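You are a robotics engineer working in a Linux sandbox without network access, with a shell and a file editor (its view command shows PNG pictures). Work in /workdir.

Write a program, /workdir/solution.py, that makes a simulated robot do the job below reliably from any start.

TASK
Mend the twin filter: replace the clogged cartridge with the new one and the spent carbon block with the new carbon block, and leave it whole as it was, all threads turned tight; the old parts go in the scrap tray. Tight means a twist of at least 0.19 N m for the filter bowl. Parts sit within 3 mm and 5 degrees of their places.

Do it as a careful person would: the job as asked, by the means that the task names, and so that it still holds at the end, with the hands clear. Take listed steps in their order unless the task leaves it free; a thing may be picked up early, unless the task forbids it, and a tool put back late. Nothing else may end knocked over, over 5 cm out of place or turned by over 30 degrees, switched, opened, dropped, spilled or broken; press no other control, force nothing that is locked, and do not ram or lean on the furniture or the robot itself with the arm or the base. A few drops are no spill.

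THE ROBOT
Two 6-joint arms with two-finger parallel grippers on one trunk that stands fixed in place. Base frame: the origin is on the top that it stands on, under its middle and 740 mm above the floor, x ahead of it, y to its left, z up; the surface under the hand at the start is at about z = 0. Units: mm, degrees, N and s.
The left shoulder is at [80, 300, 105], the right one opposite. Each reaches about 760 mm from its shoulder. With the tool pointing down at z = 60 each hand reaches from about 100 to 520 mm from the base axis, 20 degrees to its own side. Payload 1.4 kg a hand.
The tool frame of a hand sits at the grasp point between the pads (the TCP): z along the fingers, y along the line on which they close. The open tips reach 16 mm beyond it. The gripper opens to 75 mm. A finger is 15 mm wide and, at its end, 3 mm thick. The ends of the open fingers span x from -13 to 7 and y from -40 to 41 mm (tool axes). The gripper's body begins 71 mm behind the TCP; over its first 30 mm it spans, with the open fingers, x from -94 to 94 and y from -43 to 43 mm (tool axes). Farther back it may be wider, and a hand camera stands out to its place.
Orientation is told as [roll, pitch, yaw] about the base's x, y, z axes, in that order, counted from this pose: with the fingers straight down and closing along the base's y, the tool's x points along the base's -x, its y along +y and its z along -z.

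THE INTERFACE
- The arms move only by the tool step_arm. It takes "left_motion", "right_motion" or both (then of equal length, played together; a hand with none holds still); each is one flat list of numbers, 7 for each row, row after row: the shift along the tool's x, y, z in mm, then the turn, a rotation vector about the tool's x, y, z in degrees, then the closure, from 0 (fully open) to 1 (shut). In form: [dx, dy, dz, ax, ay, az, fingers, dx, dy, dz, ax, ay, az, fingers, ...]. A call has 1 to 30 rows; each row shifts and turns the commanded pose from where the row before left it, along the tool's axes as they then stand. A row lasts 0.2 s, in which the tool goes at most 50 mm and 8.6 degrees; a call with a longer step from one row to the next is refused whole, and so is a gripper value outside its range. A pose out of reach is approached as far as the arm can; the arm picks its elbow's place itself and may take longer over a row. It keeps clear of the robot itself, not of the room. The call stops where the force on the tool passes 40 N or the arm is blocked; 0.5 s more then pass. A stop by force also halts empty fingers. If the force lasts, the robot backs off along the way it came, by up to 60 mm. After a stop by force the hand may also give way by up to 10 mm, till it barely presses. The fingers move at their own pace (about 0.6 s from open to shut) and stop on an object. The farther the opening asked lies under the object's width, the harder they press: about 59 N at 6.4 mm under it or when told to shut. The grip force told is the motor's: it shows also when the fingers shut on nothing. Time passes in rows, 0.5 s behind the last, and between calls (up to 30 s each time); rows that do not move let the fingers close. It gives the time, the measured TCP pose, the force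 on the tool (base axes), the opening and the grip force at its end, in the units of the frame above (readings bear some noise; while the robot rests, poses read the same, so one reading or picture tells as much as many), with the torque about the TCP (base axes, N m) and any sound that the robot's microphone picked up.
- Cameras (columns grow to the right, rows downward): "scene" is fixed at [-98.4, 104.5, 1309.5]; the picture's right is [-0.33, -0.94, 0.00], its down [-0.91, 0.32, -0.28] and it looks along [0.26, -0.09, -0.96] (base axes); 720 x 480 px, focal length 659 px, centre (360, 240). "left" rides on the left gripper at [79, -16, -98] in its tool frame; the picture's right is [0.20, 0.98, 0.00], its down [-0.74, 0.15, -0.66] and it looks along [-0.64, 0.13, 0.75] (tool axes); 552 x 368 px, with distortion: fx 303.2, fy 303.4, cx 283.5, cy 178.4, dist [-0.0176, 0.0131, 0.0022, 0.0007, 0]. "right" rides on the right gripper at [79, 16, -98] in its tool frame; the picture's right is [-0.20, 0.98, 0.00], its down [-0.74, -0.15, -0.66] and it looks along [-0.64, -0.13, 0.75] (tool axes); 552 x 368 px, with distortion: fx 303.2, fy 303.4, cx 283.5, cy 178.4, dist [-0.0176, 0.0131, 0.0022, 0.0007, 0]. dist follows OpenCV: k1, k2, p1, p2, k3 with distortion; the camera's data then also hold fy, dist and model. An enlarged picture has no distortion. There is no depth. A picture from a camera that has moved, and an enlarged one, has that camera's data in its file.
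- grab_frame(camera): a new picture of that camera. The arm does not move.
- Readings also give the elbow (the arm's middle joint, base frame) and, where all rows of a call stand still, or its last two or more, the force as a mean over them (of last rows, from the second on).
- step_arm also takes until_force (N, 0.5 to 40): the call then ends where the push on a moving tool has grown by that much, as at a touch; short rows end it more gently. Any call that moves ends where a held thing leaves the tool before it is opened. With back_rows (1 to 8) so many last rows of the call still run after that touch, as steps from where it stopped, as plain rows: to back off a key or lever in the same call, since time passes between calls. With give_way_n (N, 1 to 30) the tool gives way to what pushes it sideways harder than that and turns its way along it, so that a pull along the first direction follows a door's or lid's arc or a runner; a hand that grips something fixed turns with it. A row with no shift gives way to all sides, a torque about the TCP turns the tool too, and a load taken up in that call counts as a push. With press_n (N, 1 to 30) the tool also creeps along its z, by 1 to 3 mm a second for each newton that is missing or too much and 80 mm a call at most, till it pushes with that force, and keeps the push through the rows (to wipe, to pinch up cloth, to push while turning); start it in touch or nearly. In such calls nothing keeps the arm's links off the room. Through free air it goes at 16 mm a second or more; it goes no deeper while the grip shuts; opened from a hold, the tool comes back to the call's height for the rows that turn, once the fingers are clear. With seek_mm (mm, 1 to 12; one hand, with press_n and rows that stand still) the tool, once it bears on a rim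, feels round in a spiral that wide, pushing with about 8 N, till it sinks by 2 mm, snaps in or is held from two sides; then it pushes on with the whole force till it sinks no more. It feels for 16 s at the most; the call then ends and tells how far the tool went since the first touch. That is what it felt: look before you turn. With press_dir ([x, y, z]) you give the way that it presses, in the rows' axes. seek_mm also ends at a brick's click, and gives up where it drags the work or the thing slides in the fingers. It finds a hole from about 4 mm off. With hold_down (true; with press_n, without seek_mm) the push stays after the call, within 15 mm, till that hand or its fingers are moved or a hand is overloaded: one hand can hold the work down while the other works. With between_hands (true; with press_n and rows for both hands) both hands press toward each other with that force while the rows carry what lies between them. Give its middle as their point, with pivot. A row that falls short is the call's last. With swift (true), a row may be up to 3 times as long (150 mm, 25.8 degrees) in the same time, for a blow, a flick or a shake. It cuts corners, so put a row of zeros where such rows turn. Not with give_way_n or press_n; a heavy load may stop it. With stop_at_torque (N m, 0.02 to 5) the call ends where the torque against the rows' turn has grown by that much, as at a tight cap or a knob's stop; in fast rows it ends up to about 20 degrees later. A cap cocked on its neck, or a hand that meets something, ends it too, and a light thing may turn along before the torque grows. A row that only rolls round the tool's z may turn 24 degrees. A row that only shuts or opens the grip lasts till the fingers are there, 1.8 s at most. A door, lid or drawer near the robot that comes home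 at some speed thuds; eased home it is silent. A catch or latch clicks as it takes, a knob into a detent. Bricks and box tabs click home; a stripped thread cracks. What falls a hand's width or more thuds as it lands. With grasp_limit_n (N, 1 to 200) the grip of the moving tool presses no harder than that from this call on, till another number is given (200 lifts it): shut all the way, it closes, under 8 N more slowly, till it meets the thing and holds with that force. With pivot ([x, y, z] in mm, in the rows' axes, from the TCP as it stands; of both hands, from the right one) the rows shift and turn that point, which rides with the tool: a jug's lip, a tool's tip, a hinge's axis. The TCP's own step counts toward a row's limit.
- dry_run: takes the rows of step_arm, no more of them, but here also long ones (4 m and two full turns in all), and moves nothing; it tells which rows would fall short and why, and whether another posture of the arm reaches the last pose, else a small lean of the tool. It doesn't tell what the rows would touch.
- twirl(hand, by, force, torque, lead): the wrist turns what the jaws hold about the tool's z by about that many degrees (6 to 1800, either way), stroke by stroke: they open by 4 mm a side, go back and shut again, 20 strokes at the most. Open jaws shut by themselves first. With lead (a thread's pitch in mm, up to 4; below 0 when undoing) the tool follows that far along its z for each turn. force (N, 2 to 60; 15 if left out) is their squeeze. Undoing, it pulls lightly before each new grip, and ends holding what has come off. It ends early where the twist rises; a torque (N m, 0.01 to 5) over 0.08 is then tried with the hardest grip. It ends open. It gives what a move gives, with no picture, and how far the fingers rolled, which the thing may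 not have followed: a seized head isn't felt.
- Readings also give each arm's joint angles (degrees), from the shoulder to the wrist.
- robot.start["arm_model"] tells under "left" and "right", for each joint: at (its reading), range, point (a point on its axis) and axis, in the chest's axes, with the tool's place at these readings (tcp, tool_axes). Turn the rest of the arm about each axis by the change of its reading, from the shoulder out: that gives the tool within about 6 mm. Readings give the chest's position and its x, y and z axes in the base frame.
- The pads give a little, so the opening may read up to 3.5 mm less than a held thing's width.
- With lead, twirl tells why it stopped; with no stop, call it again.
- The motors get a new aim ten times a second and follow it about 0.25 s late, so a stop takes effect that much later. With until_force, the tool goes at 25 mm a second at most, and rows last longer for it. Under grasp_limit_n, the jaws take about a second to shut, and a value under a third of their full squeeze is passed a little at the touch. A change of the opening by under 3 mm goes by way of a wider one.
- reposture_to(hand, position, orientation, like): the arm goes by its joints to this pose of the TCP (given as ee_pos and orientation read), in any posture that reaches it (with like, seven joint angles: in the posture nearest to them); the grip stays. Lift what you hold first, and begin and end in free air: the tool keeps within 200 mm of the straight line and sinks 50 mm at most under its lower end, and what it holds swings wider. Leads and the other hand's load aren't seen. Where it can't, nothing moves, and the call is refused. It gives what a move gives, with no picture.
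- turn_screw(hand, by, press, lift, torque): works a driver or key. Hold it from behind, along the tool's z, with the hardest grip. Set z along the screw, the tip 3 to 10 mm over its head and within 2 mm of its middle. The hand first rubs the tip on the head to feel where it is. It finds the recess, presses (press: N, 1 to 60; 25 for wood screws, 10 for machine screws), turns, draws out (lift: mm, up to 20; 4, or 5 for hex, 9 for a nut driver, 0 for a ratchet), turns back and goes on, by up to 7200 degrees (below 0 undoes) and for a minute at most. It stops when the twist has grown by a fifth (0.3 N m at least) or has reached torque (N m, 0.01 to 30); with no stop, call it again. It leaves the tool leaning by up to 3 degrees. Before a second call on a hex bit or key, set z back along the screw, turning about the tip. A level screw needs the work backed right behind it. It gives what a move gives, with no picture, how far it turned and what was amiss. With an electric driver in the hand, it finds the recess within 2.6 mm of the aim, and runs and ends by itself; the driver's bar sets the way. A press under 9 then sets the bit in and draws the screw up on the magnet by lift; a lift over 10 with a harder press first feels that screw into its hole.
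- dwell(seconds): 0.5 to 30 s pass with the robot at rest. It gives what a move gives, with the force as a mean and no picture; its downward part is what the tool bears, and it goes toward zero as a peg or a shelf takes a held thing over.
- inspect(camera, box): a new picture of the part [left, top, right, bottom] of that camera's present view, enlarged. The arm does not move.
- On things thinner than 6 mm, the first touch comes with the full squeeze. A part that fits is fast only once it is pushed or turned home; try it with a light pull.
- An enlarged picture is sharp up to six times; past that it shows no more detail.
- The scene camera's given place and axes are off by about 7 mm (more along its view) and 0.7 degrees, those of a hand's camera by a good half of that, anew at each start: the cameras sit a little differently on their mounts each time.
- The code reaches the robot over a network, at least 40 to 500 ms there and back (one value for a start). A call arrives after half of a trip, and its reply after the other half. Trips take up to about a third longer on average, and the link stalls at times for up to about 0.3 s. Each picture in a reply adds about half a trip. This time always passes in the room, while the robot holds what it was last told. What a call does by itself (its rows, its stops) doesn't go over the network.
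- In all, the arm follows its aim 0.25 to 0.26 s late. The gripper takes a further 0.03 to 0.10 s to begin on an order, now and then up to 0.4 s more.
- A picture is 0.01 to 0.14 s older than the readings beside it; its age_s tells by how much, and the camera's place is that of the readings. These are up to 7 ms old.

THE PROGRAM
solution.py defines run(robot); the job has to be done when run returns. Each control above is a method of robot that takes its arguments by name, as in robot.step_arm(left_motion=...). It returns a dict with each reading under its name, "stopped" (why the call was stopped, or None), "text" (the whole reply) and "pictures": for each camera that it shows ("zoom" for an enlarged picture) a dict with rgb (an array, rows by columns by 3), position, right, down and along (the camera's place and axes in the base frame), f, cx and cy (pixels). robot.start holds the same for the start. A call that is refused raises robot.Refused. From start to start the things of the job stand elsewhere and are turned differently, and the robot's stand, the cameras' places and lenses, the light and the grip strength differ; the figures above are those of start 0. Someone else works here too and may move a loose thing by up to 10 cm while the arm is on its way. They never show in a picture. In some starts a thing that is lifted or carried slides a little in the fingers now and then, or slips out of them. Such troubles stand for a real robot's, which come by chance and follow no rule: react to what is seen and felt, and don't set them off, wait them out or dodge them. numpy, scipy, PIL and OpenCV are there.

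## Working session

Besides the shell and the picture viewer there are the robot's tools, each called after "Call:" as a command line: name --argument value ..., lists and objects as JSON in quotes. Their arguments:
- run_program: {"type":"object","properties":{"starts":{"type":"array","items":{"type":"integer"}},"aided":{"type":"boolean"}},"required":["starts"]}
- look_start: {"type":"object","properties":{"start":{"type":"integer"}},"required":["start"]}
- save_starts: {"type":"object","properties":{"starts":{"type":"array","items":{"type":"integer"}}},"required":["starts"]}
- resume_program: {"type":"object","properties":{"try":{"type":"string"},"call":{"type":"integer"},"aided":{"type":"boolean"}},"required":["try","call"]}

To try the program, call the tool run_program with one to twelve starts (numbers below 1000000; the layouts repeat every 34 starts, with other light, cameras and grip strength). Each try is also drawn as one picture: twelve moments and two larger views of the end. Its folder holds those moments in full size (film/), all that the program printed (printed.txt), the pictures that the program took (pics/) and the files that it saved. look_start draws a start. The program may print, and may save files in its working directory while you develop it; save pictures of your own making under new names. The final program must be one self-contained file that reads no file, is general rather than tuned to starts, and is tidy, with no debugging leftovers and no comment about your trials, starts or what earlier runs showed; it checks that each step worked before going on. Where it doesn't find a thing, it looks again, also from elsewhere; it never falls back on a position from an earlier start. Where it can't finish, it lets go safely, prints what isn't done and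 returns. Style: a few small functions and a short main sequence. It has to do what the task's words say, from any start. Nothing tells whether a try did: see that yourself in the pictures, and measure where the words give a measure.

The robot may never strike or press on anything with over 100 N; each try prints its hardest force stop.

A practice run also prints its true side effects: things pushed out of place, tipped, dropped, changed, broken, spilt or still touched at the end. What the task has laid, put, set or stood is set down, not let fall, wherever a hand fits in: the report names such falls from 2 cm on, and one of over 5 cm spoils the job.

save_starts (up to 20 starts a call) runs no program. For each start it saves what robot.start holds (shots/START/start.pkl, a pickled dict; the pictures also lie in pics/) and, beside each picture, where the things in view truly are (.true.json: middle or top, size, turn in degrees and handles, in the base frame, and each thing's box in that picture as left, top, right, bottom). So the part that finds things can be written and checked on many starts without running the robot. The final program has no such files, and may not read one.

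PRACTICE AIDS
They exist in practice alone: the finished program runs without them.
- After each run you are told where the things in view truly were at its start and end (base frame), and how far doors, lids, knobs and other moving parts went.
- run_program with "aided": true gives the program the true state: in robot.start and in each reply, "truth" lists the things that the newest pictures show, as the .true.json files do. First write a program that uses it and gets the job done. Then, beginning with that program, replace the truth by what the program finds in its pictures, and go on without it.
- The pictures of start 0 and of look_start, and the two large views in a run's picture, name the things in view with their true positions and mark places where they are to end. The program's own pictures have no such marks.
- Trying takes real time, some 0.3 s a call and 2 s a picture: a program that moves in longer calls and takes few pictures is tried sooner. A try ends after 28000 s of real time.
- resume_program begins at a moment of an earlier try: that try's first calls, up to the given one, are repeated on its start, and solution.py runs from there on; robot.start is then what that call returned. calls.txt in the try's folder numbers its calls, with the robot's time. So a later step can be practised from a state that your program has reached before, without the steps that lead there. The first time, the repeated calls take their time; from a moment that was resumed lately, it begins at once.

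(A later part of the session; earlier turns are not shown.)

```bash
cd /workdir && cat src/a_geom.py src/b_shapes.py
```

```text
"""Mend the twin filter: swap its cartridge and its carbon block and screw both bowls tight.

Each arm finds the filter with its hand camera and calibrates itself on it. From then on all places
are kept in the filter's frame: origin on the table under its middle, y toward the sediment bowl.
Units are mm, degrees, N and N m.
"""
from collections import namedtuple

import cv2
import numpy as np


class Trouble(Exception):
    """A step did not work."""


class Lost(Trouble):
    """A part is not where it was thought to be."""


# ---------------------------------------------------------------- geometry

Pose = namedtuple("Pose", "p R")
X, Y, Z = np.eye(3)
ORIGIN = Pose(np.zeros(3), np.eye(3))


def rot(vector):
    return cv2.Rodrigues(np.radians(np.asarray(vector, float)))[0]


def rotvec(matrix):
    return np.degrees(cv2.Rodrigues(matrix)[0].ravel())


def unit(v):
    return v / np.maximum(np.linalg.norm(v, axis=-1, keepdims=True), 1e-9)


def ramp(x, low, high):
    return np.clip((x - low) / (high - low), 0, 1)


def upright(point, yaw=0.0):
    return Pose(np.asarray(point, float), rot(yaw * Z))


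def shifted(pose, by):
    return Pose(pose.p + by, pose.R)


def compose(a, b):
    return Pose(a.p + a.R @ b.p, a.R @ b.R)


def relative(a, b):
    """Pose b as seen from pose a."""
    return Pose(a.R.T @ (b.p - a.p), a.R.T @ b.R)


def moved(pose, step):
    """The pose after a step along and about its own axes."""
    return compose(pose, Pose(step[:3], rot(step[3:])))


def step_between(a, b):
    """The step that moves pose a onto pose b."""
    between = relative(a, b)
    return np.concatenate([between.p, rotvec(between.R)])


def jacobian(function, x, step=0.01):
    base = function(x)
    return base, np.stack([(function(x + step * e) - base) / step for e in np.eye(len(x))], -1)


def tool_axes(roll, pitch, yaw):
    return rot(yaw * Z) @ rot(pitch * Y) @ rot(roll * X) @ np.diag([-1.0, 1.0, -1.0])


class Chain:
    """Kinematics of one arm."""

    JOINTS = [0, 1, 3, 4, 5, 6]

    def __init__(self, model, chest):
        self.rest = np.array(model["at"])[self.JOINTS]
        self.low, self.high = np.array(model["range"])[self.JOINTS].T
        self.points = np.array(model["point"])[self.JOINTS] + chest
        self.axes = unit(np.array(model["axis"])[self.JOINTS])
        self.tool = Pose(np.array(model["tcp"]) + chest, rot(rotvec(np.array(model["tool_axes"]).T)))

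    def links(self, q):
        """Tool pose, and the place and direction of each joint's axis."""
        link, points, axes = ORIGIN, [], []
        for point, axis, angle in zip(self.points, self.axes, q - self.rest):
            turn = rot(axis * angle)
            link = compose(link, Pose(point - turn @ point, turn))
            points.append(link.p + link.R @ point)
            axes.append(link.R @ axis)
        return compose(link, self.tool), np.array(points), np.array(axes)

    def forward(self, q):
        return self.links(q)[0]

    def inverse(self, pose, q):
        """Joint angles near q that give the pose, or None."""
        for _ in range(20):
            tool, points, axes = self.links(q)
            miss = np.concatenate([pose.p - tool.p, rotvec(pose.R @ tool.R.T)])
            if np.abs(miss).max() < 0.02:
                return q
            rates = np.vstack([np.radians(np.cross(axes, tool.p - points)).T, axes.T])
            step = np.linalg.lstsq(rates, miss, rcond=1e-4)[0]
            q = q + step * min(1, 30 / np.abs(step).max())
        return None


# ---------------------------------------------------------------- what things look like

NOT_WOOD, WHITE, DARK, BLUE, GREEN, GLASS = range(6)

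# A shape is a list of convex pieces; each hides the outlines of those before it.
Piece = namedtuple("Piece", "cloud tint")

# A pattern is a list of level regions that should (weight > 0) or should not have a tint.
Patch = namedtuple("Patch", "z tint region weight")

Kind = namedtuple("Kind", "shape pattern radius height")


def drum(radius, low, high):
    angles = np.linspace(0, 2 * np.pi, 48, endpoint=False)
    return np.array([[radius * np.cos(a), radius * np.sin(a), z] for z in (low, high) for a in angles])


def rounded_box(half_x, half_y, height, radius):
    ball = np.array([[np.cos(a) * np.cos(e), np.sin(a) * np.cos(e), np.sin(e)]
                     for a in np.radians(np.arange(0, 360, 22.5)) for e in np.radians(np.arange(-90, 91, 22.5))])
    corners = np.array([[x * (half_x - radius), y * (half_y - radius), z]
                        for x in (-1, 1) for y in (-1, 1) for z in (radius, height - radius)])
    return np.unique((corners[:, None] + radius * ball).reshape(-1, 3).round(3), axis=0)


def ring(inner, outer, centre=(0, 0)):
    return lambda x, y: (np.hypot(x - centre[0], y - centre[1]) >= inner) & (np.hypot(x - centre[0], y - centre[1]) <= outer)


def border(half_x, half_y, inner, outer):
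    return lambda x, y: (np.maximum(abs(x) - half_x, abs(y) - half_y) >= inner) & (np.maximum(abs(x) - half_x, abs(y) - half_y) <= outer)


def placed(shape, pose):
    return [Piece(piece.cloud @ pose.R.T + pose.p, piece.tint) for piece in shape]


# Cross-sections of a finger in the tool frame: z, front x, back x, thickness.
FINGER = [[16.7, 4.4, -7.4, 2.65], [-11.9, 6.3, -29, 6.2], [-44.3, 7.6, -47.9, 18.3], [-56, 8, -98, 25], [-72, 8, -100, 25]]


def fingers(gap, sections=len(FINGER)):
    corners = np.array([[[[x, side * (gap / 2 + y), z] for x in (front, back) for y in (0, thick)]
                         for z, front, back, thick in FINGER[:sections]] for side in (-1, 1)])
    return [Piece(np.vstack(pair), NOT_WOOD) for finger in corners for pair in zip(finger, finger[1:])]


SEDIMENT, CARBON = np.array([0, 52, 28.0]), np.array([0, -52, 28.0])
THREAD_PITCH, THREAD_DEPTH = 3.0, 6.5

BASE_SHAPE = [Piece(rounded_box(11.8, 122, 5.2, 0), NOT_WOOD), Piece(rounded_box(50.2, 100.2, 28.4, 5.3), NOT_WOOD)]
FILTER_PATTERN = [
    Patch(28, NOT_WOOD, border(50, 100, -99, -3), 1), Patch(28, WHITE, border(50, 100, -16, -4), 1),
    Patch(14, NOT_WOOD, border(50, 100, 8, 22), -1.5),
    Patch(36, BLUE, ring(22, 30, SEDIMENT), 0.5), Patch(36, BLUE, ring(22, 30, CARBON), 0.5),
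    Patch(120, BLUE, ring(0, 18, SEDIMENT), 0.5), Patch(120, BLUE, ring(0, 18, CARBON), -0.5),
    Patch(14, BLUE, ring(0, 7, (60, 60)), 0.2)]

FOOT_CAP, TOP_CAP = Piece(drum(21.1, 0, 6), BLUE), Piece(drum(21.1, 86, 92), BLUE)
CAP_PATTERN = [Patch(92, BLUE, ring(0, 17), 2), Patch(92, BLUE, ring(26, 34), -1)]
NEW_CARTRIDGE = Kind([FOOT_CAP, Piece(drum(20, 6, 86), NOT_WOOD), TOP_CAP],
                     CAP_PATTERN + [Patch(z, NOT_WOOD, ring(0, 16), 0.5) for z in (20, 60)], 21, 92)
OLD_CARTRIDGE = Kind([FOOT_CAP, Piece(drum(20, 6, 86), None), TOP_CAP], CAP_PATTERN, 21, 92)
BLOCK = Kind([Piece(drum(20.8, 0, 92), DARK)],
             [Patch(z, DARK, ring(0, 16), 1) for z in (10, 50, 92)] + [Patch(z, DARK, ring(27, 35), -1) for z in (10, 92)], 21, 92)
COLLAR = Piece(drum(29.4, 0, 16), BLUE)
GLASS_WALL = Piece(np.vstack([drum(27.5, 16, 97), drum(26, 97, 101), drum(22.5, 97, 102.5)]), GLASS)
BOWL = Kind([GLASS_WALL, COLLAR],
            [Patch(8, BLUE, ring(23, 30), 2), Patch(8, BLUE, ring(0, 12), -0.5), Patch(8, BLUE, ring(38, 46), -1)], 29.5, 102.5)
TRAY = Kind([Piece(np.vstack([rounded_box(85, 65, 30, 12)[:, :2] @ np.eye(2, 3) + z * Z for z in (3, 29)]), GREEN)],
            [Patch(28, GREEN, border(85, 65, -99, -3), 1), Patch(28, GREEN, border(85, 65, 3, 15), -1)], 107, 30)

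# Fixed obstacles as upright posts (x, y, radius, top): the spout in the filter's frame, the robot's feet in its own.
SPOUT = [(37, -91, 5, 105), (46, -106, 8, 112), (56, -122, 8, 112), (64, -135, 8, 108)]
ROBOT_FEET = [(0, 0, 50, 65), (0, 0, 38, 115), (-25, 0, 35, 220), (60, 300, 60, 160), (60, -300, 60, 160)]
```

```bash
cd /workdir && cat src/c_vision.py
```

```text
# ---------------------------------------------------------------- pictures

# A fitted pose; for a pose that lies a step away the misfit is root @ step - rest.
Fit = namedtuple("Fit", "pose root rest share count")


def sample(image, uv):
    flat = uv.astype(np.float32).reshape(len(uv), -1, 2)
    values = cv2.remap(image, flat[..., 0], flat[..., 1], cv2.INTER_LINEAR, borderMode=cv2.BORDER_CONSTANT)
    return values.reshape(uv.shape[:-1] + image.shape[2:])


def grown(mask, pixels):
    return cv2.dilate(mask, np.ones((2 * pixels + 1,) * 2))


def tint_maps(colour, grey_mask, free):
    """How much each pixel has each tint; the colour cast is taken from what is known to be grey."""
    log = np.log(colour)
    r, g, b = (log - np.median((log - log[..., 1:2])[grey_mask], axis=0)).transpose(2, 0, 1)
    green = ramp(g - np.maximum(r, b), 0.05, 0.14)
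    blue = ramp(b - r, 0.12, 0.40) * (1 - green)
    wood = ramp(r - b, 0.12, 0.36) * (1 - green)
    table = wood * free > 0.5
    neutral = 1 - green - blue - wood
    white = neutral * ramp(b - np.percentile(b[table] if table.any() else b, 35), 0.4, 0.9)
    return np.stack([1 - wood, white, neutral - 0.7 * white, blue, green, np.clip(3 * (b - r), -3, 1)]).astype(np.float32)


class View:
    """A picture of a hand camera. The poses that its methods take are in the camera's frame."""

    def __init__(self, picture, tool, gap, margin):
        self.focal = np.array([picture["f"], picture.get("fy", picture["f"])])
        self.centre = np.array([picture["cx"], picture["cy"]]) - 0.5
        self.dist = picture.get("dist", np.zeros(5))
        self.colour = cv2.GaussianBlur(picture["rgb"].astype(np.float32), (0, 0), 0.8) + 5
        hand = self.cover(fingers(gap), tool)
        self.inside = np.zeros_like(hand)
        self.inside[3:-75, 3:-3] = 1
        self.free = self.inside * (1 - grown(hand, margin))
        self.tints = tint_maps(self.colour, grown(1 - hand, 12) == 0, self.free)

    def project(self, points, pose):
        q = points @ pose.R.T + pose.p
        x, y = np.moveaxis(q[..., :2] / np.maximum(q[..., 2:], 5), -1, 0)
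        k1, k2, p1, p2, k3 = self.dist
        r = np.minimum(x * x + y * y, 2)
        gain = 1 + r * (k1 + r * (k2 + r * k3))
        bent = [x * gain + 2 * p1 * x * y + p2 * (r + 2 * x * x), y * gain + p1 * (r + 2 * y * y) + 2 * p2 * x * y]
        return np.clip(np.stack(bent, -1) * self.focal + self.centre, -9000, 9000)

    def cover(self, shape, pose):
        """Mask of the pixels that a shape takes up."""
        mask = np.zeros(self.colour.shape[:2], np.float32)
        for piece in shape:
            cv2.fillConvexPoly(mask, cv2.convexHull(self.project(piece.cloud, pose).round().astype(np.int32)), 1)
        return mask

    def outline(self, shape, pose):
        """Points on the unhidden outlines of a shape, their outward normals in the picture and their tints."""
        hidden, found = np.zeros_like(self.free), []
        for piece in reversed(shape):
            if piece.tint is not None:
                uv = self.project(piece.cloud, pose)
                hull = cv2.convexHull(uv.astype(np.float32), returnPoints=False).ravel()
                hull = np.append(hull, hull[0])
                run = np.append(0, np.cumsum(np.linalg.norm(np.diff(uv[hull], axis=0), axis=1) + 1e-6))
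                marks = np.linspace(0, run[-1], int(np.clip(run[-1] / 4, 8, 300)), endpoint=False)
                ahead, points, behind = (np.stack([np.interp((marks + d) % run[-1], run, c) for c in piece.cloud[hull].T], -1)
                                         for d in (1, 0, -1))
                along = unit(self.project(ahead, pose) - self.project(behind, pose))
                keep = sample(hidden, self.project(points, pose)) == 0
                found.append((points[keep], along[keep, ::-1] * [1, -1], np.full(keep.sum(), piece.tint)))
            hidden = np.maximum(hidden, grown(self.cover([piece], pose), 1))
        return [np.concatenate(column) for column in zip(*found)]

    def contrast(self, uv, normals, tints, width, free):
        """How much more the inside of an edge has its tint than the outside; zero where it can't be seen."""
        result = np.zeros(uv.shape[:-1], np.float32)
        for tint in np.unique(tints):
            rows = tints == tint
            step = width * normals[rows, None]
            result[rows] = sample(self.tints[tint], uv[rows] - step) - sample(self.tints[tint], uv[rows] + step)
        return np.clip(result, -1, 1) * sample(free, uv)

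    def slopes(self, points, pose):
        """The points' places in the picture, and their rates for a step of the shape."""
        return jacobian(lambda step: self.project(points, moved(pose, step)), np.zeros(6))

    def search(self, shape, pose, spread, free):
        """Coarse fit: sample ever closer round the poses whose outline best parts the colours."""
        points, normals, tints = self.outline(shape, pose)
        few = slice(None, None, len(points) // 120 + 1)
        uv, slopes = self.slopes(points[few], pose)
        mean, scatter, random = np.zeros(6), np.eye(6) * 1.5, np.random.default_rng(0)
        for width in (7, 5, 3.5, 2.5):
            trials = mean + random.standard_normal((1500, 6)) @ scatter.T
            places = uv[:, None] + (slopes @ spread @ trials.T).transpose(0, 2, 1)
            score = self.contrast(places, normals[few], tints[few], width, free).sum(0) - 0.3 * (trials ** 2).sum(1)
            best = trials[np.argsort(score)[-30:]]
            mean, scatter = best[-5:].mean(0), np.linalg.cholesky(1.5 * np.cov(best.T) + 1e-6 * np.eye(6))
        return mean

    def edge_shifts(self, uv, normals, tints, reach, free):
        """Distance from each outline point to the nearest edge of its tint, and how clear that edge is."""
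        steps = np.arange(-reach, reach + 0.1, 0.25)
        lines, across = uv[:, None] + steps[:, None] * normals[:, None], normals[:, None]
        sharp = np.linalg.norm(sample(self.colour, lines - across) - sample(self.colour, lines + across), axis=2)
        peak = np.zeros(sharp.shape, bool)
        peak[:, 1:-1] = (sharp[:, 1:-1] >= sharp[:, :-2]) & (sharp[:, 1:-1] > sharp[:, 2:])
        merit = peak * ramp(self.contrast(lines, normals, tints, 2, free), 0.1, 0.5) * ramp(sharp, 4, 16)
        best = (merit * np.sqrt(sharp) * (1 - 0.5 * (steps / reach) ** 2)).argmax(1)
        return steps[best], merit[np.arange(len(uv)), best]

    def align(self, shape, guess, spread, free):
        """Fit a shape's pose to the picture. The guess is off by a step of spread @ (unit normal noise)."""
        state = self.search(shape, guess, spread, free)
        for reach in (6, 4, 3, 3):
            pose = moved(guess, spread @ state)
            points, normals, tints = self.outline(shape, pose)
            uv, slopes = self.slopes(points, pose)
            shifts, merit = self.edge_shifts(uv, normals, tints, reach, free)
            rates = np.einsum("ni,nij->nj", normals, slopes)
            rows, change = rates @ spread, np.zeros(6)
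            for scale in (reach / 2, reach / 4, reach / 6, reach / 6):
                weight = merit / (1 + ((shifts - rows @ change) / scale) ** 2)
                change = np.linalg.solve((rows.T * weight) @ rows + np.eye(6), (rows.T * weight) @ shifts - state)
            state = state + change
        misses = shifts - rows @ change
        count = (merit * (np.abs(misses) < 1.2)).sum()
        basis, root = np.linalg.qr(np.vstack([rates * np.sqrt(weight)[:, None], 1e-6 * np.eye(6)]))
        self.debug = (uv, normals, shifts, merit, misses, points, tints)  # DEV
        return Fit(moved(guess, spread @ state), root, basis[:-6].T @ (misses * np.sqrt(weight)),
                   count / max(sample(free, uv).sum(), 1), count)


class TableMap:
    """What several views show on level planes over the table, on a grid in the robot's frame."""

    CELL = 4
    GRID = np.stack(np.meshgrid(np.arange(-20, 640, CELL), np.arange(-540, 540, CELL), [0.0], indexing="ij"), -1)[:, :, 0]

    def __init__(self, views, stand):
        self.views, self.stand, self.layers = views, stand, {}
        self.points = self.GRID @ stand.R.T + stand.p

    def readings(self, z, tint):
        """For each view: where the plane is in sight, and its tint there."""
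        for view in self.views:
            uv = view.project(self.points * [1, 1, 0] + z * Z, relative(view.camera(), ORIGIN))
            yield sample(view.free, uv), sample(view.tints[tint], uv)

    def layer(self, z, tint):
        if (z, tint) not in self.layers:
            seen, value = np.array(list(self.readings(z, tint))).transpose(1, 0, 2, 3)
            self.layers[z, tint] = (seen * (2 * value - 1)).sum(0) / (seen.sum(0) + 0.2)
        return self.layers[z, tint]

    def bare_room(self):
        """Distance from each cell to the nearest one in which no view has shown bare table."""
        bare = np.max([cv2.blur(seen * (1 - value), (3, 3)) for seen, value in self.readings(0, NOT_WOOD)], axis=0) > 0.5
        return cv2.distanceTransform(np.pad(bare, 1).astype(np.uint8), cv2.DIST_L2, 5)[1:-1, 1:-1] * self.CELL

    def matches(self, pattern, yaws=(0,), allowed=True, count=3):
        """The best places for a pattern, as (score up to 1, pose)."""
        offsets = np.stack(np.meshgrid(*[np.arange(-140, 141, self.CELL)] * 2, [0.0], indexing="ij"), -1)[:, :, 0]
        scores = np.zeros((len(yaws),) + self.GRID.shape[:2], np.float32)
        for score, yaw in zip(scores, yaws):
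            local = offsets @ rot(yaw * Z)
            for patch in pattern:
                kernel = patch.region(local[..., 0], local[..., 1]).astype(np.float32)
                layer = self.layer(patch.z, patch.tint)
                score += patch.weight * cv2.filter2D(layer, -1, kernel / kernel.sum(), borderType=cv2.BORDER_CONSTANT)
        scores = scores * allowed / sum(abs(patch.weight) for patch in pattern)
        found = []
        for _ in range(count):
            k, i, j = np.unravel_index(scores.argmax(), scores.shape)
            yaw = yaws[k] + rotvec(self.stand.R)[2]
            found.append((float(scores[k, i, j]), upright(self.points[i, j] * [1, 1, 0], yaw)))
            scores[:, max(i - 7, 0):i + 8, max(j - 7, 0):j + 8] = -1
        return found
```

```bash
cd /workdir && cat src/d_arm.py
```

```text
# ---------------------------------------------------------------- one arm

OPEN = 75.0
CRUISE = 238.0
REST = np.array([-20, -8, 85, 72, 90, 0.0])


def linearised(sight, state):
    """The pose that sight(state) gives, and how it steps as the state changes."""
    pose = sight(state)
    return pose, jacobian(lambda x: step_between(pose, sight(x)), state)[1]


class Arm:
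    """Moves one arm by true poses in the filter's frame, and learns from pictures how its readings err."""

    # Errors of the joint zeros (6), the shoulder's sag (1), the arm's stand (6) and the camera's mount (6).
    USUAL = np.concatenate([np.zeros(6), [0.008], np.zeros(12)])
    SIGMA = np.array([1, 1, 1, 2.5, 2.5, 2.5, 0.005, 25, 25, 7, 0.7, 0.7, 4, 2.5, 2.5, 5, 0.3, 0.3, 0.4])
    LOOSENESS = np.diag([0.5, 0.5, 0.5, 0.15, 0.15, 0.15]) ** 2

    def __init__(self, robot, name):
        self.robot, self.name, self.reply = robot, name, robot.start
        self.chain = Chain(robot.start["arm_model"][name], np.array(robot.start["chest position"]))
        picture = robot.start["pictures"][name]
        axes = rot(rotvec(np.array([picture["right"], picture["down"], picture["along"]]).T))
        self.given_mount = relative(self.read_pose(), Pose(np.array(picture["position"]), axes))
        self.given_stand = ORIGIN
        self.state, self.doubt, self.sightings = np.zeros(len(self.SIGMA)), np.eye(len(self.SIGMA)), []
        self.opening, self.load, self.grip = OPEN, None, None

    # -- readings and the model of their errors

    def read(self, key):
        return self.reply[f"{self.name}_{key}"]

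    def read_pose(self):
        return Pose(np.array(self.read("ee_pos")), tool_axes(*self.read("orientation")))

    def joints(self):
        return np.array(self.read("joint angles"))[Chain.JOINTS]

    def errors(self, state):
        return self.USUAL + self.SIGMA * (self.state if state is None else state)

    def stand(self, state=None):
        return moved(self.given_stand, self.errors(state)[7:13])

    def mount(self, state=None):
        return moved(self.given_mount, self.errors(state)[13:])

    def bend(self, q, state=None):
        errors = self.errors(state)
        return errors[:6] + errors[6] * q * [0, 1, 0, 0, 0, 0]

    def tool(self, q=None, state=None):
        q = self.joints() if q is None else q
        return compose(self.stand(state), self.chain.forward(q + self.bend(q, state)))

    def camera(self, q, state=None):
        return compose(self.tool(q, state), self.mount(state))

    def heading(self, point):
        """Direction from the arm's foot to a point."""
        x, y, _ = point - compose(self.stand(), upright(self.chain.points[0])).p
        return np.degrees(np.arctan2(y, x))

    def reach(self, point):
        return np.linalg.norm((point - compose(self.stand(), upright(self.chain.points[0])).p)[:2])

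    def solve(self, pose, margin=3):
        """Joint readings that bring the tool to a true pose, or None."""
        heading = self.heading(pose.p)
        roll = (np.degrees(np.arctan2(-pose.R[0, 1], pose.R[1, 1])) - heading + 180) % 360 - 180
        sense = np.sign(self.chain.axes[[0, 5], 2])
        seed = np.array([sense[0] * (heading - rotvec(self.stand().R)[2]), 15, 90, 65, 90, sense[1] * roll])
        q = self.chain.inverse(relative(self.stand(), pose), seed)
        if q is not None:
            q = q - self.bend(q - self.bend(q))
            if (q > self.chain.low + margin).all() and (q < self.chain.high - margin).all():
                return q
        return None

    # -- looking

    def look(self):
        self.hold_still()
        picture = self.robot.grab_frame(camera=self.name)["pictures"][self.name]
        view = View(picture, relative(self.mount(), ORIGIN), self.read("finger_gap"), 4 if self.sightings else 12)
        view.q = self.joints()
        view.camera = lambda state=None: self.camera(view.q, state)
        view.rgb = picture["rgb"]  # DEV
        return view

    def learn(self, view, shape, sight, free, share):
        """Fit a shape whose place in the camera's frame is sight(state), and refine the calibration by it."""
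        guess, rates = linearised(sight, self.state)
        fit = view.align(shape, guess, np.linalg.cholesky(rates @ self.doubt @ rates.T + 4 * self.LOOSENESS), free)
        note(self.name, "learn", len(shape), fit.share, fit.count, step_between(guess, fit.pose), view=view)  # DEV
        if fit.share < share or fit.count < 50:
            return False
        trust = np.linalg.inv(np.linalg.cholesky(np.eye(6) + fit.root @ self.LOOSENESS @ fit.root.T))
        self.sightings.append(lambda state: trust @ (fit.root @ step_between(fit.pose, sight(state)) - fit.rest))
        for spare in (30, 6):
            misfit, rates = jacobian(lambda state: np.concatenate([s(state) for s in self.sightings]), self.state)
            weight = np.repeat(1 / (1 + (misfit.reshape(-1, 6) ** 2).sum(1) / spare ** 2), 6) if len(self.sightings) > 4 else 1
            self.doubt = np.linalg.inv((rates.T * weight) @ rates + np.eye(len(self.state)))
            self.state = self.state - self.doubt @ ((rates.T * weight) @ misfit + self.state)
        return True

    def learn_mount(self, view):
        return self.learn(view, fingers(self.read("finger_gap"), 3), lambda state: relative(self.mount(state), ORIGIN), view.inside, 0.2)

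    def aim(self, target, height, wrist):
        """Joint angles with the given wrist at which the target shows just above the finger tips."""
        def miss(q):
            tool = self.tool(np.append(q, wrist))
            seen = relative(compose(tool, self.mount()), upright(target)).p
            return np.array([(tool.p[2] - height) / 100, seen[0] / seen[2], seen[1] / seen[2] + 0.25])
        q = np.array([np.sign(self.chain.axes[0, 2]) * (self.heading(target) - rotvec(self.stand().R)[2]), 0, 90.0])
        for _ in range(15):
            value, rates = jacobian(miss, q)
            q = np.clip(q - np.clip(np.linalg.lstsq(rates, value, rcond=1e-3)[0], -15, 15), [-90, -45, 40], [110, 70, 145])
        return np.append(q, wrist)

    # -- moving

    def send(self, rows, **options):
        """Play rows; returns why they were stopped, or None."""
        for first in range(0, len(rows), 30):
            motion = [float(x) for row in rows[first:first + 30] for x in (*row, 1 - self.opening / OPEN)]
            self.reply = self.robot.step_arm(**{self.name + "_motion": motion}, **options)
            if self.load and self.read("finger_gap") < self.load.kind.radius:
                raise Lost(f"the {self.load.name} slipped out of the fingers")
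            if self.reply["stopped"]:
                note(self.name, "stopped", self.reply["stopped"], self.read("force"), self.read("ft_torque"))  # DEV
                return self.reply["stopped"]
        return None

    def hold_still(self, rows=1):
        self.send([np.zeros(6)] * rows)

    def set_fingers(self, opening, force=200):
        self.opening = opening
        self.send([np.zeros(6)], grasp_limit_n=force)

    def trace(self, joints_at, speed=40, **options):
        """Go along joints_at(0..1), in steps of at most speed mm a row."""
        count = 1
        while True:
            path = [joints_at((i + 1) / count) for i in range(count)]
            if any(q is None for q in path):
                raise Trouble(f"the {self.name} arm can't reach")
            poses = [self.read_pose()] + [self.chain.forward(q) for q in path]
            rows = np.array([step_between(a, b) for a, b in zip(poses, poses[1:])])
            excess = max(np.linalg.norm(rows[:, :3], axis=1).max() / speed, np.linalg.norm(rows[:, 3:], axis=1).max() / 8.4)
            if excess <= 1 or count > 90:
                return self.send(rows, **options)
            count = max(count + 1, int(count * excess))

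    def swing(self, q, speed=40):
        """A free move in joint space."""
        if q is None:
            raise Trouble(f"the {self.name} arm can't reach")
        start = self.joints()
        if self.trace(lambda t: start + t * (q - start), speed):
            raise Trouble(f"the {self.name} arm was stopped: {self.reply['stopped']}")

    def slide(self, pose, speed=15, **options):
        """A straight move of the tool; returns why it was stopped, or None."""
        start = self.tool()
        step = step_between(start, pose)
        return self.trace(lambda t: self.solve(moved(start, t * step), margin=-2), speed, **options)

    def settle(self, pose, speed=15):
        """A straight move, repeated until the soft joints have really got there."""
        for _ in range(4):
            if self.slide(pose, speed):
                raise Trouble(f"the {self.name} arm was stopped: {self.reply['stopped']}")
            miss = step_between(self.tool(), pose)
            if np.linalg.norm(miss[:3]) < 1 and np.linalg.norm(miss[3:]) < 0.6:
                break

    def above(self, pose):
        """Joint angles at cruising height over a pose, leaning outward as far as the wrist needs."""
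        point = np.append(pose.p[:2], max(pose.p[2], CRUISE))
        outward = rot(self.heading(point) * Z) @ -Y
        solutions = (self.solve(Pose(point, rot(lean * outward) @ pose.R), margin=5) for lean in range(0, 60, 3))
        return next((q for q in solutions if q is not None), None)

    def rise(self):
        if self.tool().p[2] < CRUISE - 15:
            self.swing(self.above(self.tool()), 30)

    def travel(self, pose):
        """Up, across and down to a pose."""
        self.rise()
        self.swing(self.above(pose))
        self.swing(self.solve(pose), 30)

    def retire(self):
        self.rise()
        self.swing(REST)
```

```bash
cd /workdir && cat src/e_task.py dev/hook.py
```

```text
# ---------------------------------------------------------------- the bench and what is on it

SWEEP_POSTURE = np.array([0, -23, 99, 82, 59, 105.0])
SWEEPS = {"left": (35, 10, -20), "right": (-55, -22, 11, 44)}
CLOSE_LOOKS = [(235, (82, 72, 70)), (205, (82, 90, 45)), (195, (70, 90, 0)), (205, (82, 90, -50)), (230, (82, 108, -70))]


class Thing:
    def __init__(self, name, kind, pose=None):
        self.name, self.kind, self.pose = name, kind, pose

    def on_filter(self):
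        return self.pose is not None and self.pose.p[2] > 20 and min(np.linalg.norm(self.pose.p - s) for s in (SEDIMENT, CARBON)) < 15


class Bench:
    """The two arms and what they know of the things on the table."""

    def __init__(self, robot):
        self.left, self.right = self.arms = Arm(robot, "left"), Arm(robot, "right")
        self.bowls = [Thing("sediment bowl", BOWL, upright(SEDIMENT)), Thing("carbon bowl", BOWL, upright(CARBON))]
        self.old = [Thing("clogged cartridge", OLD_CARTRIDGE, upright(SEDIMENT)), Thing("spent carbon block", BLOCK, upright(CARBON))]
        self.new = [Thing("new cartridge", NEW_CARTRIDGE), Thing("new carbon block", BLOCK)]
        self.tray = Thing("scrap tray", TRAY)
        self.parts = self.bowls + self.old + self.new
        self.views = []

    def sweep(self, arm, turn=0):
        """Pictures straight down from a row of places."""
        arm.rise()
        views = []
        for angle in sorted(SWEEPS[arm.name], key=lambda a: a * np.sign(arm.joints()[0] - 5), reverse=True):
            arm.swing(SWEEP_POSTURE + [angle + turn, abs(turn), -abs(turn), 0, 0, 0], 48)
            views.append(arm.look())
            if arm.load:
                views[-1].free *= 1 - grown(views[-1].cover(arm.load.kind.shape, relative(compose(arm.grip, arm.mount()), ORIGIN)), 8)
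        return views

    def calibrate(self, arm):
        """Find the filter, then look at it from several sides."""
        shape = BASE_SHAPE + [piece for socket in (CARBON, SEDIMENT) for piece in placed(BOWL.shape, upright(socket))]
        shape += placed([TOP_CAP], upright(SEDIMENT))

        def learn_filter(view):
            return arm.learn(view, shape, lambda state: relative(view.camera(state), ORIGIN), view.free, 0.4)

        for turn in (0, 12, -12):
            views = self.sweep(arm, turn)
            for view in views:
                arm.learn_mount(view)
            found = [(*TableMap([view], ORIGIN).matches(FILTER_PATTERN, range(0, 360, 6), count=1)[0], view) for view in views]
            note("filter", [(round(s, 2), p.p[:2]) for s, p, v in found])  # DEV
            for _, pose, view in sorted(found, key=lambda item: -item[0])[:2]:
                arm.given_stand = relative(pose, ORIGIN)
                if learn_filter(view):
                    break
                arm.given_stand = ORIGIN
            else:
                continue
            good = 0
            for height, wrist in CLOSE_LOOKS:
                arm.swing(arm.aim(40 * Z, height, wrist), 48)
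                views.append(arm.look())
                good += learn_filter(views[-1])
                arm.learn_mount(views[-1])
            good += sum(learn_filter(other) for other in views[:-len(CLOSE_LOOKS)] if other is not view)
            if good < 3:
                break
            note(arm.name, "errors", arm.errors(None))  # DEV
            self.views += views
            return
        raise Trouble(f"the {arm.name} camera did not make out the filter")

    def in_sight(self, view, thing, pose):
        """The part of a view in which no other known part hides the thing."""
        eye, free = view.camera(), view.free
        for other in self.parts:
            if other is not thing and other.pose is not None:
                if thing is self.tray or np.linalg.norm((other.pose.p - eye.p)[:2]) < np.linalg.norm((pose.p - eye.p)[:2]):
                    free = free * (1 - grown(view.cover(other.kind.shape, relative(eye, other.pose)), 3))
        return free

    def fit(self, view, thing, pose, slack):
        """Fit a standing thing that is within about slack mm of a pose."""
        eye = view.camera()
        spread = np.diag([slack, slack, 1.5, 0.3, 0.3, slack / 2 if thing is self.tray else 0.01])
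        fit = view.align(thing.kind.shape, relative(eye, pose), spread, self.in_sight(view, thing, pose))
        note("fit", thing.name, fit.share, fit.count, compose(eye, fit.pose).p - pose.p, view=view)  # DEV
        return fit._replace(pose=compose(eye, fit.pose))

    def spot(self, thing):
        """Look for a thing in the present views."""
        table = TableMap(self.views, self.right.stand())
        x, y = table.points[..., 0], table.points[..., 1]
        allowed = border(50, 100, 10, 9999)(x, y) & np.all([np.hypot(*(table.GRID[..., :2] - post[:2]).T).T > post[2] + 10 for post in ROBOT_FEET], axis=0)
        if thing is not self.tray and self.tray.pose is not None:
            local = (table.points - self.tray.pose.p) @ self.tray.pose.R
            allowed &= border(85, 65, 5, 9999)(local[..., 0], local[..., 1])
        for score, pose in table.matches(thing.kind.pattern, range(0, 180, 5) if thing is self.tray else (0,), allowed):
            note("spot", thing.name, score, pose.p)  # DEV
            if score < 0.35:
                break
            shown = [(view.free * view.cover(thing.kind.shape, relative(view.camera(), pose))).sum() for view in self.views]
            fits = [self.fit(self.views[i], thing, pose, 5) for i in np.argsort(shown)[-3:] if shown[i] > 400]
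            fits = [fit for fit in fits if fit.share > 0.5 and fit.count > 18]
            if fits:
                thing.pose = max(fits, key=lambda fit: fit.share ** 2 * fit.count).pose
                return True
        return False

    def find(self, things, fresh=False):
        """Find things on the table, looking again and from elsewhere as long as one is missing."""
        for thing in things:
            thing.pose = None
        for turn in ([] if fresh else [None]) + [0, 14, -14]:
            if turn is not None:
                self.views = []
                for arm in self.arms if turn else [self.right]:
                    self.views += self.sweep(arm, turn)
                    arm.retire()
            things = [thing for thing in things if not self.spot(thing)]
            if not things:
                return
        raise Trouble("not found: " + ", ".join(thing.name for thing in things))

    def clearance(self, arm, pose, opening, *ignored):
        """How near the hand comes to what stands about."""
        posts = [(*part.pose.p[:2], part.kind.radius, part.pose.p[2] + part.kind.height) for part in self.parts
                 if part.pose is not None and part not in ignored and part is not arm.load]
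        posts += SPOUT + [(*compose(arm.stand(), upright([x, y, 0])).p[:2], r + 8, top) for x, y, r, top in ROBOT_FEET]
        posts = np.array(posts)
        skin = [[x, side * (opening / 2 + thick), z, 0] for side in (-1, 1) for z, front, back, thick in FINGER + [[2, 6, -18, 4.5], [-28, 7, -38, 12]]
                for x in np.linspace(back, front, 4)]
        balls = np.array(skin + [[*(arm.mount().p + [6, 0, -7]), 20], [30, 0, -110, 15], [-44, 0, -115, 45], [-44, 0, -170, 45]])
        points = balls[:, :3] @ pose.R.T + pose.p
        aside = np.linalg.norm(points[:, None, :2] - posts[:, :2], axis=2) - posts[:, 2]
        return (np.maximum(aside, points[:, 2:] - posts[:, 3]) - balls[:, 3:]).min()

    def parking_place(self, arm, socket):
        """Bare table near a socket, well clear of the loose parts."""
        table = TableMap(self.views, arm.stand())
        room = np.minimum(table.bare_room(), 75)
        for part in self.parts:
            if part.pose is not None:
                room = np.minimum(room, np.linalg.norm((table.points - part.pose.p)[..., :2], axis=2) - 45)
        reach = np.linalg.norm(table.GRID[..., :2] - arm.chain.points[0, :2], axis=2)
        merit = room - 0.05 * np.linalg.norm(table.points - socket, axis=2) - 0.5 * np.maximum(abs(reach - 300) - 70, 0)
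        best = np.unravel_index(merit.argmax(), merit.shape)
        note("parking", table.points[best], room[best], reach[best])  # DEV
        if room[best] < 40:
            raise Trouble("no room to set a bowl down")
        return table.points[best] * [1, 1, 0]


# ---------------------------------------------------------------- picking and placing

GRIP_DEPTH = 27


def grip_on(thing, lean):
    """The tool's pose in the frame of an upright thing."""
    axes = tool_axes(0, -lean, 0)
    return Pose((thing.kind.height - GRIP_DEPTH) * Z + 3 * axes[:, 0], axes)


def opening_for(thing):
    return 68 if thing.kind is BOWL else 62


def lift_for(thing, point):
    """How far a thing at this point goes straight up to come clear."""
    return 25 if point[2] < 20 else 104 if thing.kind is BOWL else 32


def stand_off(pose):
    """Where the hand looks from before it closes in."""
    return shifted(pose, 55 * Z - 25 * unit(pose.R[:, 2] * [1, 1, 0]))


def best_yaw(bench, arm, thing, grip, point):
    """The merit and yaw of the best way to hold a thing at a point; merit is -inf where there is none."""
    best = (-np.inf, 0)
    inside = [part for part in bench.parts if part.pose is not None and np.linalg.norm((part.pose.p - point)[:2]) < 15]
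    for turn in (0, 15, -15, 30, -30, 50, -50, 70, -70, 90, -90):
        yaw = arm.heading(point) + turn
        pose = compose(upright(point, yaw), grip)
        poses = [pose, stand_off(pose), shifted(pose, lift_for(thing, point) * Z)]
        merit = min([18] + [bench.clearance(arm, p, opening_for(thing), thing, *inside) for p in poses]) - abs(turn) / 15
        if merit > best[0] and all(arm.solve(p) is not None for p in poses) and arm.above(pose) is not None:
            best = (merit, yaw)
    return best


def plan_grip(bench, arms, thing, target):
    """The arm, grip and yaw with which a thing can be taken up and brought to the target."""
    plans = []
    for arm in arms:
        for lean in (14, 18, 22, 26, 30, 35):
            grip = grip_on(thing, lean)
            (here, yaw), (there, _) = (best_yaw(bench, arm, thing, grip, point) for point in (thing.pose.p, target))
            plans.append((min(here, there) - lean / 4, arm, grip, yaw, lean))
    merit, arm, grip, yaw, lean = max(plans, key=lambda plan: plan[0])
    note("plan", thing.name, arm.name, merit, lean, yaw - arm.heading(thing.pose.p))  # DEV
    if merit < -15:
        raise Trouble(f"no clear way to move the {thing.name}")
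    return arm, grip, yaw


def close_in(bench, arm, thing, grip, yaw):
    """Bring the open fingers round a thing, after a last look at it."""
    arm.opening = opening_for(thing)
    arm.travel(stand_off(compose(upright(thing.pose.p, yaw), grip)))
    fit = bench.fit(arm.look(), thing, thing.pose, 1.5 if thing.on_filter() else 5)
    if fit.share > 0.4 and fit.count > 30:
        thing.pose = upright(fit.pose.p)
    elif not thing.on_filter():
        raise Lost(f"the {thing.name} has gone from its place")
    pose = compose(upright(thing.pose.p, yaw), grip)
    if arm.slide(pose, until_force=15):
        arm.slide(stand_off(pose))
        raise Lost(f"the fingers met something on their way to the {thing.name}")
    arm.settle(pose)


def squeeze(arm, thing, force=200):
    arm.set_fingers(0, force)
    note("squeeze", arm.read("finger_gap"), arm.read("grasp_force"), arm.read("force"))  # DEV
    if abs(arm.read("finger_gap") - 2 * thing.kind.radius + 3) > 7:
        arm.set_fingers(opening_for(thing))
        raise Lost(f"the fingers missed the {thing.name}")


def take_up(arm, thing):
    """Lift what the fingers have shut on."""
    arm.load, arm.grip = thing, relative(thing.pose, arm.tool())
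    point, thing.pose = thing.pose.p, None
    if arm.slide(shifted(arm.tool(), lift_for(thing, point) * Z)):
        raise Trouble(f"the {thing.name} does not come up")


def measure_grip(arm, view):
    """See how the held thing really sits in the fingers."""
    held, mount = relative(arm.grip, ORIGIN), arm.mount()
    guess, spread = linearised(lambda x: relative(mount, compose(moved(ORIGIN, x * [3, 0.6, 4, 0.6, 4, 0.01]), held)), np.zeros(6))
    fit = view.align(arm.load.kind.shape, guess, spread, view.free)
    note("held", arm.load.name, fit.share, fit.count, step_between(guess, fit.pose), view=view)  # DEV
    if fit.share > 0.3 and fit.count > 30:
        arm.grip = relative(compose(mount, fit.pose), ORIGIN)


def held_pose(arm):
    return compose(arm.tool(), relative(arm.grip, ORIGIN))


def hover(bench, arm, point):
    """Hold the load just over a point; returns its yaw there and the view."""
    merit, yaw = best_yaw(bench, arm, arm.load, arm.grip, point)
    if merit == -np.inf:
        raise Trouble(f"the {arm.load.name} can't be brought to its place")
    arm.travel(compose(upright(point + lift_for(arm.load, point) * Z + (12 * Z if point[2] < 20 else 0), yaw), arm.grip))
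    view = arm.look()
    measure_grip(arm, view)
    return yaw, view


def lower(arm, point, yaw, stages=()):
    """Let the load down until it bears; returns how far over the point it has come to rest."""
    for height in stages:
        if held_pose(arm).p[2] > point[2] + height + 8 and arm.slide(compose(upright(point + height * Z, yaw), arm.grip), until_force=10):
            break
        arm.settle(compose(upright(point + height * Z, yaw), arm.grip))
        note("stage", height, held_pose(arm).p - point, arm=arm)  # DEV
    for force in (8, 14):
        arm.slide(compose(upright(point - 4 * Z, yaw), arm.grip), 5, until_force=force)
        note("lowered", held_pose(arm).p - point, arm.read("force"), arm=arm)  # DEV
        if held_pose(arm).p[2] < point[2] + 2.5:
            break
    return held_pose(arm).p[2] - point[2]


def let_go(arm):
    thing, arm.load = arm.load, None
    thing.pose = upright(held_pose(arm).p)
    arm.set_fingers(opening_for(thing))
    arm.slide(stand_off(arm.tool()))


def set_down(bench, arm, where):
    """Stand the load on the table or in the tray; where() tells the place."""
    for _ in range(3):
        point = where()
        yaw, view = hover(bench, arm, point)
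        if point[2] > 0:
            view.free *= 1 - grown(view.cover(arm.load.kind.shape, relative(view.camera(), held_pose(arm))), 5)
            fit = bench.fit(view, bench.tray, bench.tray.pose, 5)
            if fit.share < 0.45 or fit.count < 30:
                bench.find([bench.tray], fresh=True)
                continue
            bench.tray.pose = fit.pose
            point = where()
        if lower(arm, point, yaw, [20]) < 8:
            return let_go(arm)
        arm.slide(shifted(arm.tool(), 25 * Z))
        bench.find([bench.tray] + [part for part in bench.new if part.pose and not part.on_filter()], fresh=True)
    raise Trouble(f"the {arm.load.name} could not be set down")


def seat(bench, arm, point, stages):
    """Put the load onto its socket, and keep hold of it; returns its yaw."""
    for _ in range(4):
        yaw, _ = hover(bench, arm, point)
        if lower(arm, point, yaw, stages) < 5:
            return yaw
        arm.slide(shifted(arm.tool(), (point[2] + lift_for(arm.load, point) - held_pose(arm).p[2]) * Z))
    raise Trouble(f"the {arm.load.name} does not go onto its socket")


def carry(bench, arms, thing, target, deliver):
    """Take a thing up unless it is in hand, and deliver it; if it gets lost, find it and begin again."""
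    for _ in range(5):
        arm = next((arm for arm in bench.arms if arm.load is thing), None)
        try:
            if arm is None:
                arm, grip, yaw = plan_grip(bench, arms, thing, target)
                make_way(bench, arm)
                close_in(bench, arm, thing, grip, yaw)
                squeeze(arm, thing)
                take_up(arm, thing)
            return deliver(arm)
        except Lost as lost:
            note("LOST", lost)  # DEV
            arm.load, arm.opening = None, OPEN
            arm.retire()
            if not thing.on_filter():
                bench.find([thing], fresh=True)
    raise Trouble(f"the {thing.name} could not be carried")


def make_way(bench, arm):
    for other in bench.arms:
        if other is not arm and np.abs(other.joints() - REST).max() > 5:
            other.retire()


# ---------------------------------------------------------------- the threads

def stroke_range(bench, arm, bowl, grip):
    """The yaws between which the hand can turn round a bowl."""
    point, ends = bowl.pose.p, []
    inside = [part for part in bench.parts if part.pose is not None and np.linalg.norm((part.pose.p - point)[:2]) < 15]
    for sense in (-1, 1):
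        end = arm.heading(point)
        for yaw in arm.heading(point) + sense * np.arange(5, 101, 5):
            pose = compose(upright(point, yaw), grip)
            if arm.solve(pose) is None or bench.clearance(arm, pose, opening_for(bowl), *inside) < 2:
                break
            end = yaw
        ends.append(end)
    note("strokes", np.array(ends) - arm.heading(point))  # DEV
    return ends


def yaw_of(arm, grip, near):
    axes = arm.tool().R @ grip.R.T
    return near + (np.degrees(np.arctan2(axes[1, 0], axes[0, 0])) - near + 180) % 360 - 180


def revolve(arm, point, grip, yaw, rise=0.0, **options):
    """Turn the hand round the upright axis through a point, to a yaw; returns how far it turned and any stop."""
    start = yaw_of(arm, grip, arm.heading(point))
    stop = arm.trace(lambda t: arm.solve(compose(upright(point + t * rise * Z, start + t * (yaw - start)), grip), margin=-2), **options)
    turned = yaw_of(arm, grip, arm.heading(point)) - start
    note("revolved", turned, arm.read("force"), arm.read("ft_torque"), arm=arm)  # DEV
    return turned, stop


def unscrew(bench, arm, bowl, grip, lift_yaw):
    """Undo a bowl stroke by stroke until a light pull brings it up."""
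    low, high = stroke_range(bench, arm, bowl, grip)
    close_in(bench, arm, bowl, grip, lift_yaw)
    point, total = bowl.pose.p, 0
    for _ in range(20):
        revolve(arm, point, grip, low)
        squeeze(arm, bowl)
        last = total + lift_yaw - low > 360 * THREAD_DEPTH / THREAD_PITCH + 60
        end = lift_yaw if last else high
        turned, _ = revolve(arm, point, grip, end, (end - low) / 360 * THREAD_PITCH)
        total += turned
        point = bowl.pose.p + min(total / 360 * THREAD_PITCH, THREAD_DEPTH) * Z
        if last:
            before = arm.tool().p[2]
            arm.slide(shifted(arm.tool(), 14 * Z), 4, until_force=10)
            note("pull", arm.tool().p[2] - before, arm.read("force"), arm=arm)  # DEV
            if arm.tool().p[2] > before + 10:
                bowl.pose = upright(point + (arm.tool().p[2] - before) * Z)
                arm.load, arm.grip, bowl.pose = bowl, relative(bowl.pose, arm.tool()), None
                arm.slide(compose(upright(point + (lift_for(bowl, point) - THREAD_DEPTH) * Z, lift_yaw), arm.grip))
                return
        arm.set_fingers(opening_for(bowl))
    raise Trouble(f"the {bowl.name} does not come off")


def screw_on(bench, arm, socket):
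    """Put the held bowl over its socket and turn it until the thread is tight."""
    bowl = arm.load
    yaw = seat(bench, arm, socket + THREAD_DEPTH * Z, [92, 72])
    point, grip, arm.load = socket + THREAD_DEPTH * Z, arm.grip, None
    bowl.pose = upright(socket)
    low, high = stroke_range(bench, arm, bowl, grip)
    total = 0
    for _ in range(12):
        turned, stop = revolve(arm, point, grip, low, (low - yaw) / 360 * THREAD_PITCH - 1, stop_at_torque=0.5)
        total -= turned
        point = socket + max(THREAD_DEPTH - total / 360 * THREAD_PITCH, 0) * Z
        arm.set_fingers(opening_for(bowl))
        if stop and total > 600:
            arm.slide(stand_off(arm.tool()))
            return
        yaw = high
        revolve(arm, point, grip, yaw)
        squeeze(arm, bowl)
    raise Trouble(f"the {bowl.name} does not get tight")


# ---------------------------------------------------------------- the job

def tray_place(bench):
    """The end of the tray that is free, the far one first."""
    ends = [compose(bench.tray.pose, upright([side * 42, 0, 0])).p * [1, 1, 0] + 4 * Z for side in (-1, 1)]
    taken = [part.pose.p for part in bench.old if part.pose is not None]
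    return max(ends, key=lambda end: bench.right.reach(end) / 100 + min([80] + [np.linalg.norm(end - p) for p in taken]))


def renew(bench, socket, bowl, old, new):
    arm = min(bench.arms, key=lambda arm: arm.reach(socket))
    park = bench.parking_place(arm, socket)
    arm, grip, yaw = plan_grip(bench, [arm], bowl, park)
    make_way(bench, arm)
    unscrew(bench, arm, bowl, grip, yaw)
    carry(bench, [arm], bowl, park, lambda arm: set_down(bench, arm, lambda: bench.parking_place(arm, socket)))
    carry(bench, [bench.right], old, tray_place(bench), lambda arm: set_down(bench, arm, lambda: tray_place(bench)))
    carry(bench, [bench.right], new, socket, lambda arm: (seat(bench, arm, socket, [26]), let_go(arm)))
    carry(bench, [arm], bowl, socket, lambda arm: screw_on(bench, arm, socket))


def run(robot):
    bench = Bench(robot)
    try:
        for arm in bench.arms:
            arm.slide(Pose(arm.tool().p + [-70, 0, 90], tool_axes(0, -22, 0)), 40)
        for arm in bench.arms:
            bench.calibrate(arm)
            arm.retire()
        bench.find([bench.tray] + bench.new)
        for job in zip((SEDIMENT, CARBON), bench.bowls, bench.old, bench.new):
            renew(bench, *job)
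    except Trouble as trouble:
        print("Not done:", trouble)
    for arm in bench.arms:
        arm.retire()


import pickle, time, traceback
np.set_printoptions(precision=1, suppress=True, linewidth=220)
_S = dict(n=0, robot=None, O=None, truth={})
def _draw(v):
    uv, n, sh, merit, miss = v.debug[:5]
    im = v.rgb.copy(); im[v.free < .5] //= 2
    for q, m, e in zip(uv + n * (sh - miss)[:, None], merit, miss):
        cv2.circle(im, tuple((np.clip(q, -999, 999) * 16).astype(int)), 14, (0, 255, 0) if m > .3 and abs(e) < 1.2 else (255, 0, 0) if m > .3 else (255, 255, 0), -1, cv2.LINE_AA, 4)
    return im
def _fmt(a):
    if isinstance(a, (float, np.floating)): return '%.2f' % a
    return str(a).replace('array', '').replace('np.float64', '')
def note(*a, view=None, arm=None):
    r = _S['robot']; s = '%4d %5.0f ' % (len(r.log), r.t) + ' '.join(_fmt(x) for x in a)
    if view is not None:
        _S['n'] += 1; s += ' #%d' % _S['n']; cv2.imwrite('v%03d.jpg' % _S['n'], _draw(view)[..., ::-1])
    if arm is not None and r.truth and _S['O'] is not None:
        t = arm.tool().p
        for x in r.truth:
            if 'centre' in x and x['name'].split()[-1] in ('bowl', 'cartridge', 'block'):
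                c = np.array(x['centre']) - _S['O']
                if np.linalg.norm((c - t)[:2]) < 25: s += ' | T %s %s yaw %s tilt %s' % (x['name'][:7], c - [0, 0, x['size'][2] / 2], x['yaw'], x['tilt'])
    print(s, flush=True)
class Rec:
    def __init__(s, robot): s.r = robot; s.start = robot.start; s.log = []; s.t = 0; s.truth = None; s.Refused = robot.Refused
    def __getattr__(s, name):
        def f(**k):
            r = getattr(s.r, name)(**k); s.log.append((name, k, r)); s.t = r.get('time_s', s.t); s.truth = r.get('truth')
            if 'out of reach' in r['text']: note('REACH')
            if r.get('sound') or 'sound' in r['text']: note('SOUND', [l for l in r['text'].split('\n') if 'sound' in l])
            return r
        return f
_run = run
def run(robot):
    r = _S['robot'] = Rec(robot)
    b = [t['centre'] for t in robot.start.get('truth', []) if t['name'] == 'filter bowl']
    if len(b) == 2: _S['O'] = np.mean(b, 0) * [1, 1, 0]
    for t in robot.start.get('truth', []):
        if 'centre' in t and _S['O'] is not None and t['name'][:3] in ('new', 'scr'): print('TRUE', t['name'], np.array(t['centre']) - _S['O'], t['yaw'])
    t0 = time.process_time()
    try: _run(r)
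    except Exception: traceback.print_exc(file=__import__('sys').stdout)
    print('END cpu %.0f' % (time.process_time() - t0))
    if not getattr(robot, 'replay', False): pickle.dump((robot.start, r.log), open('log.pkl', 'wb'))
```

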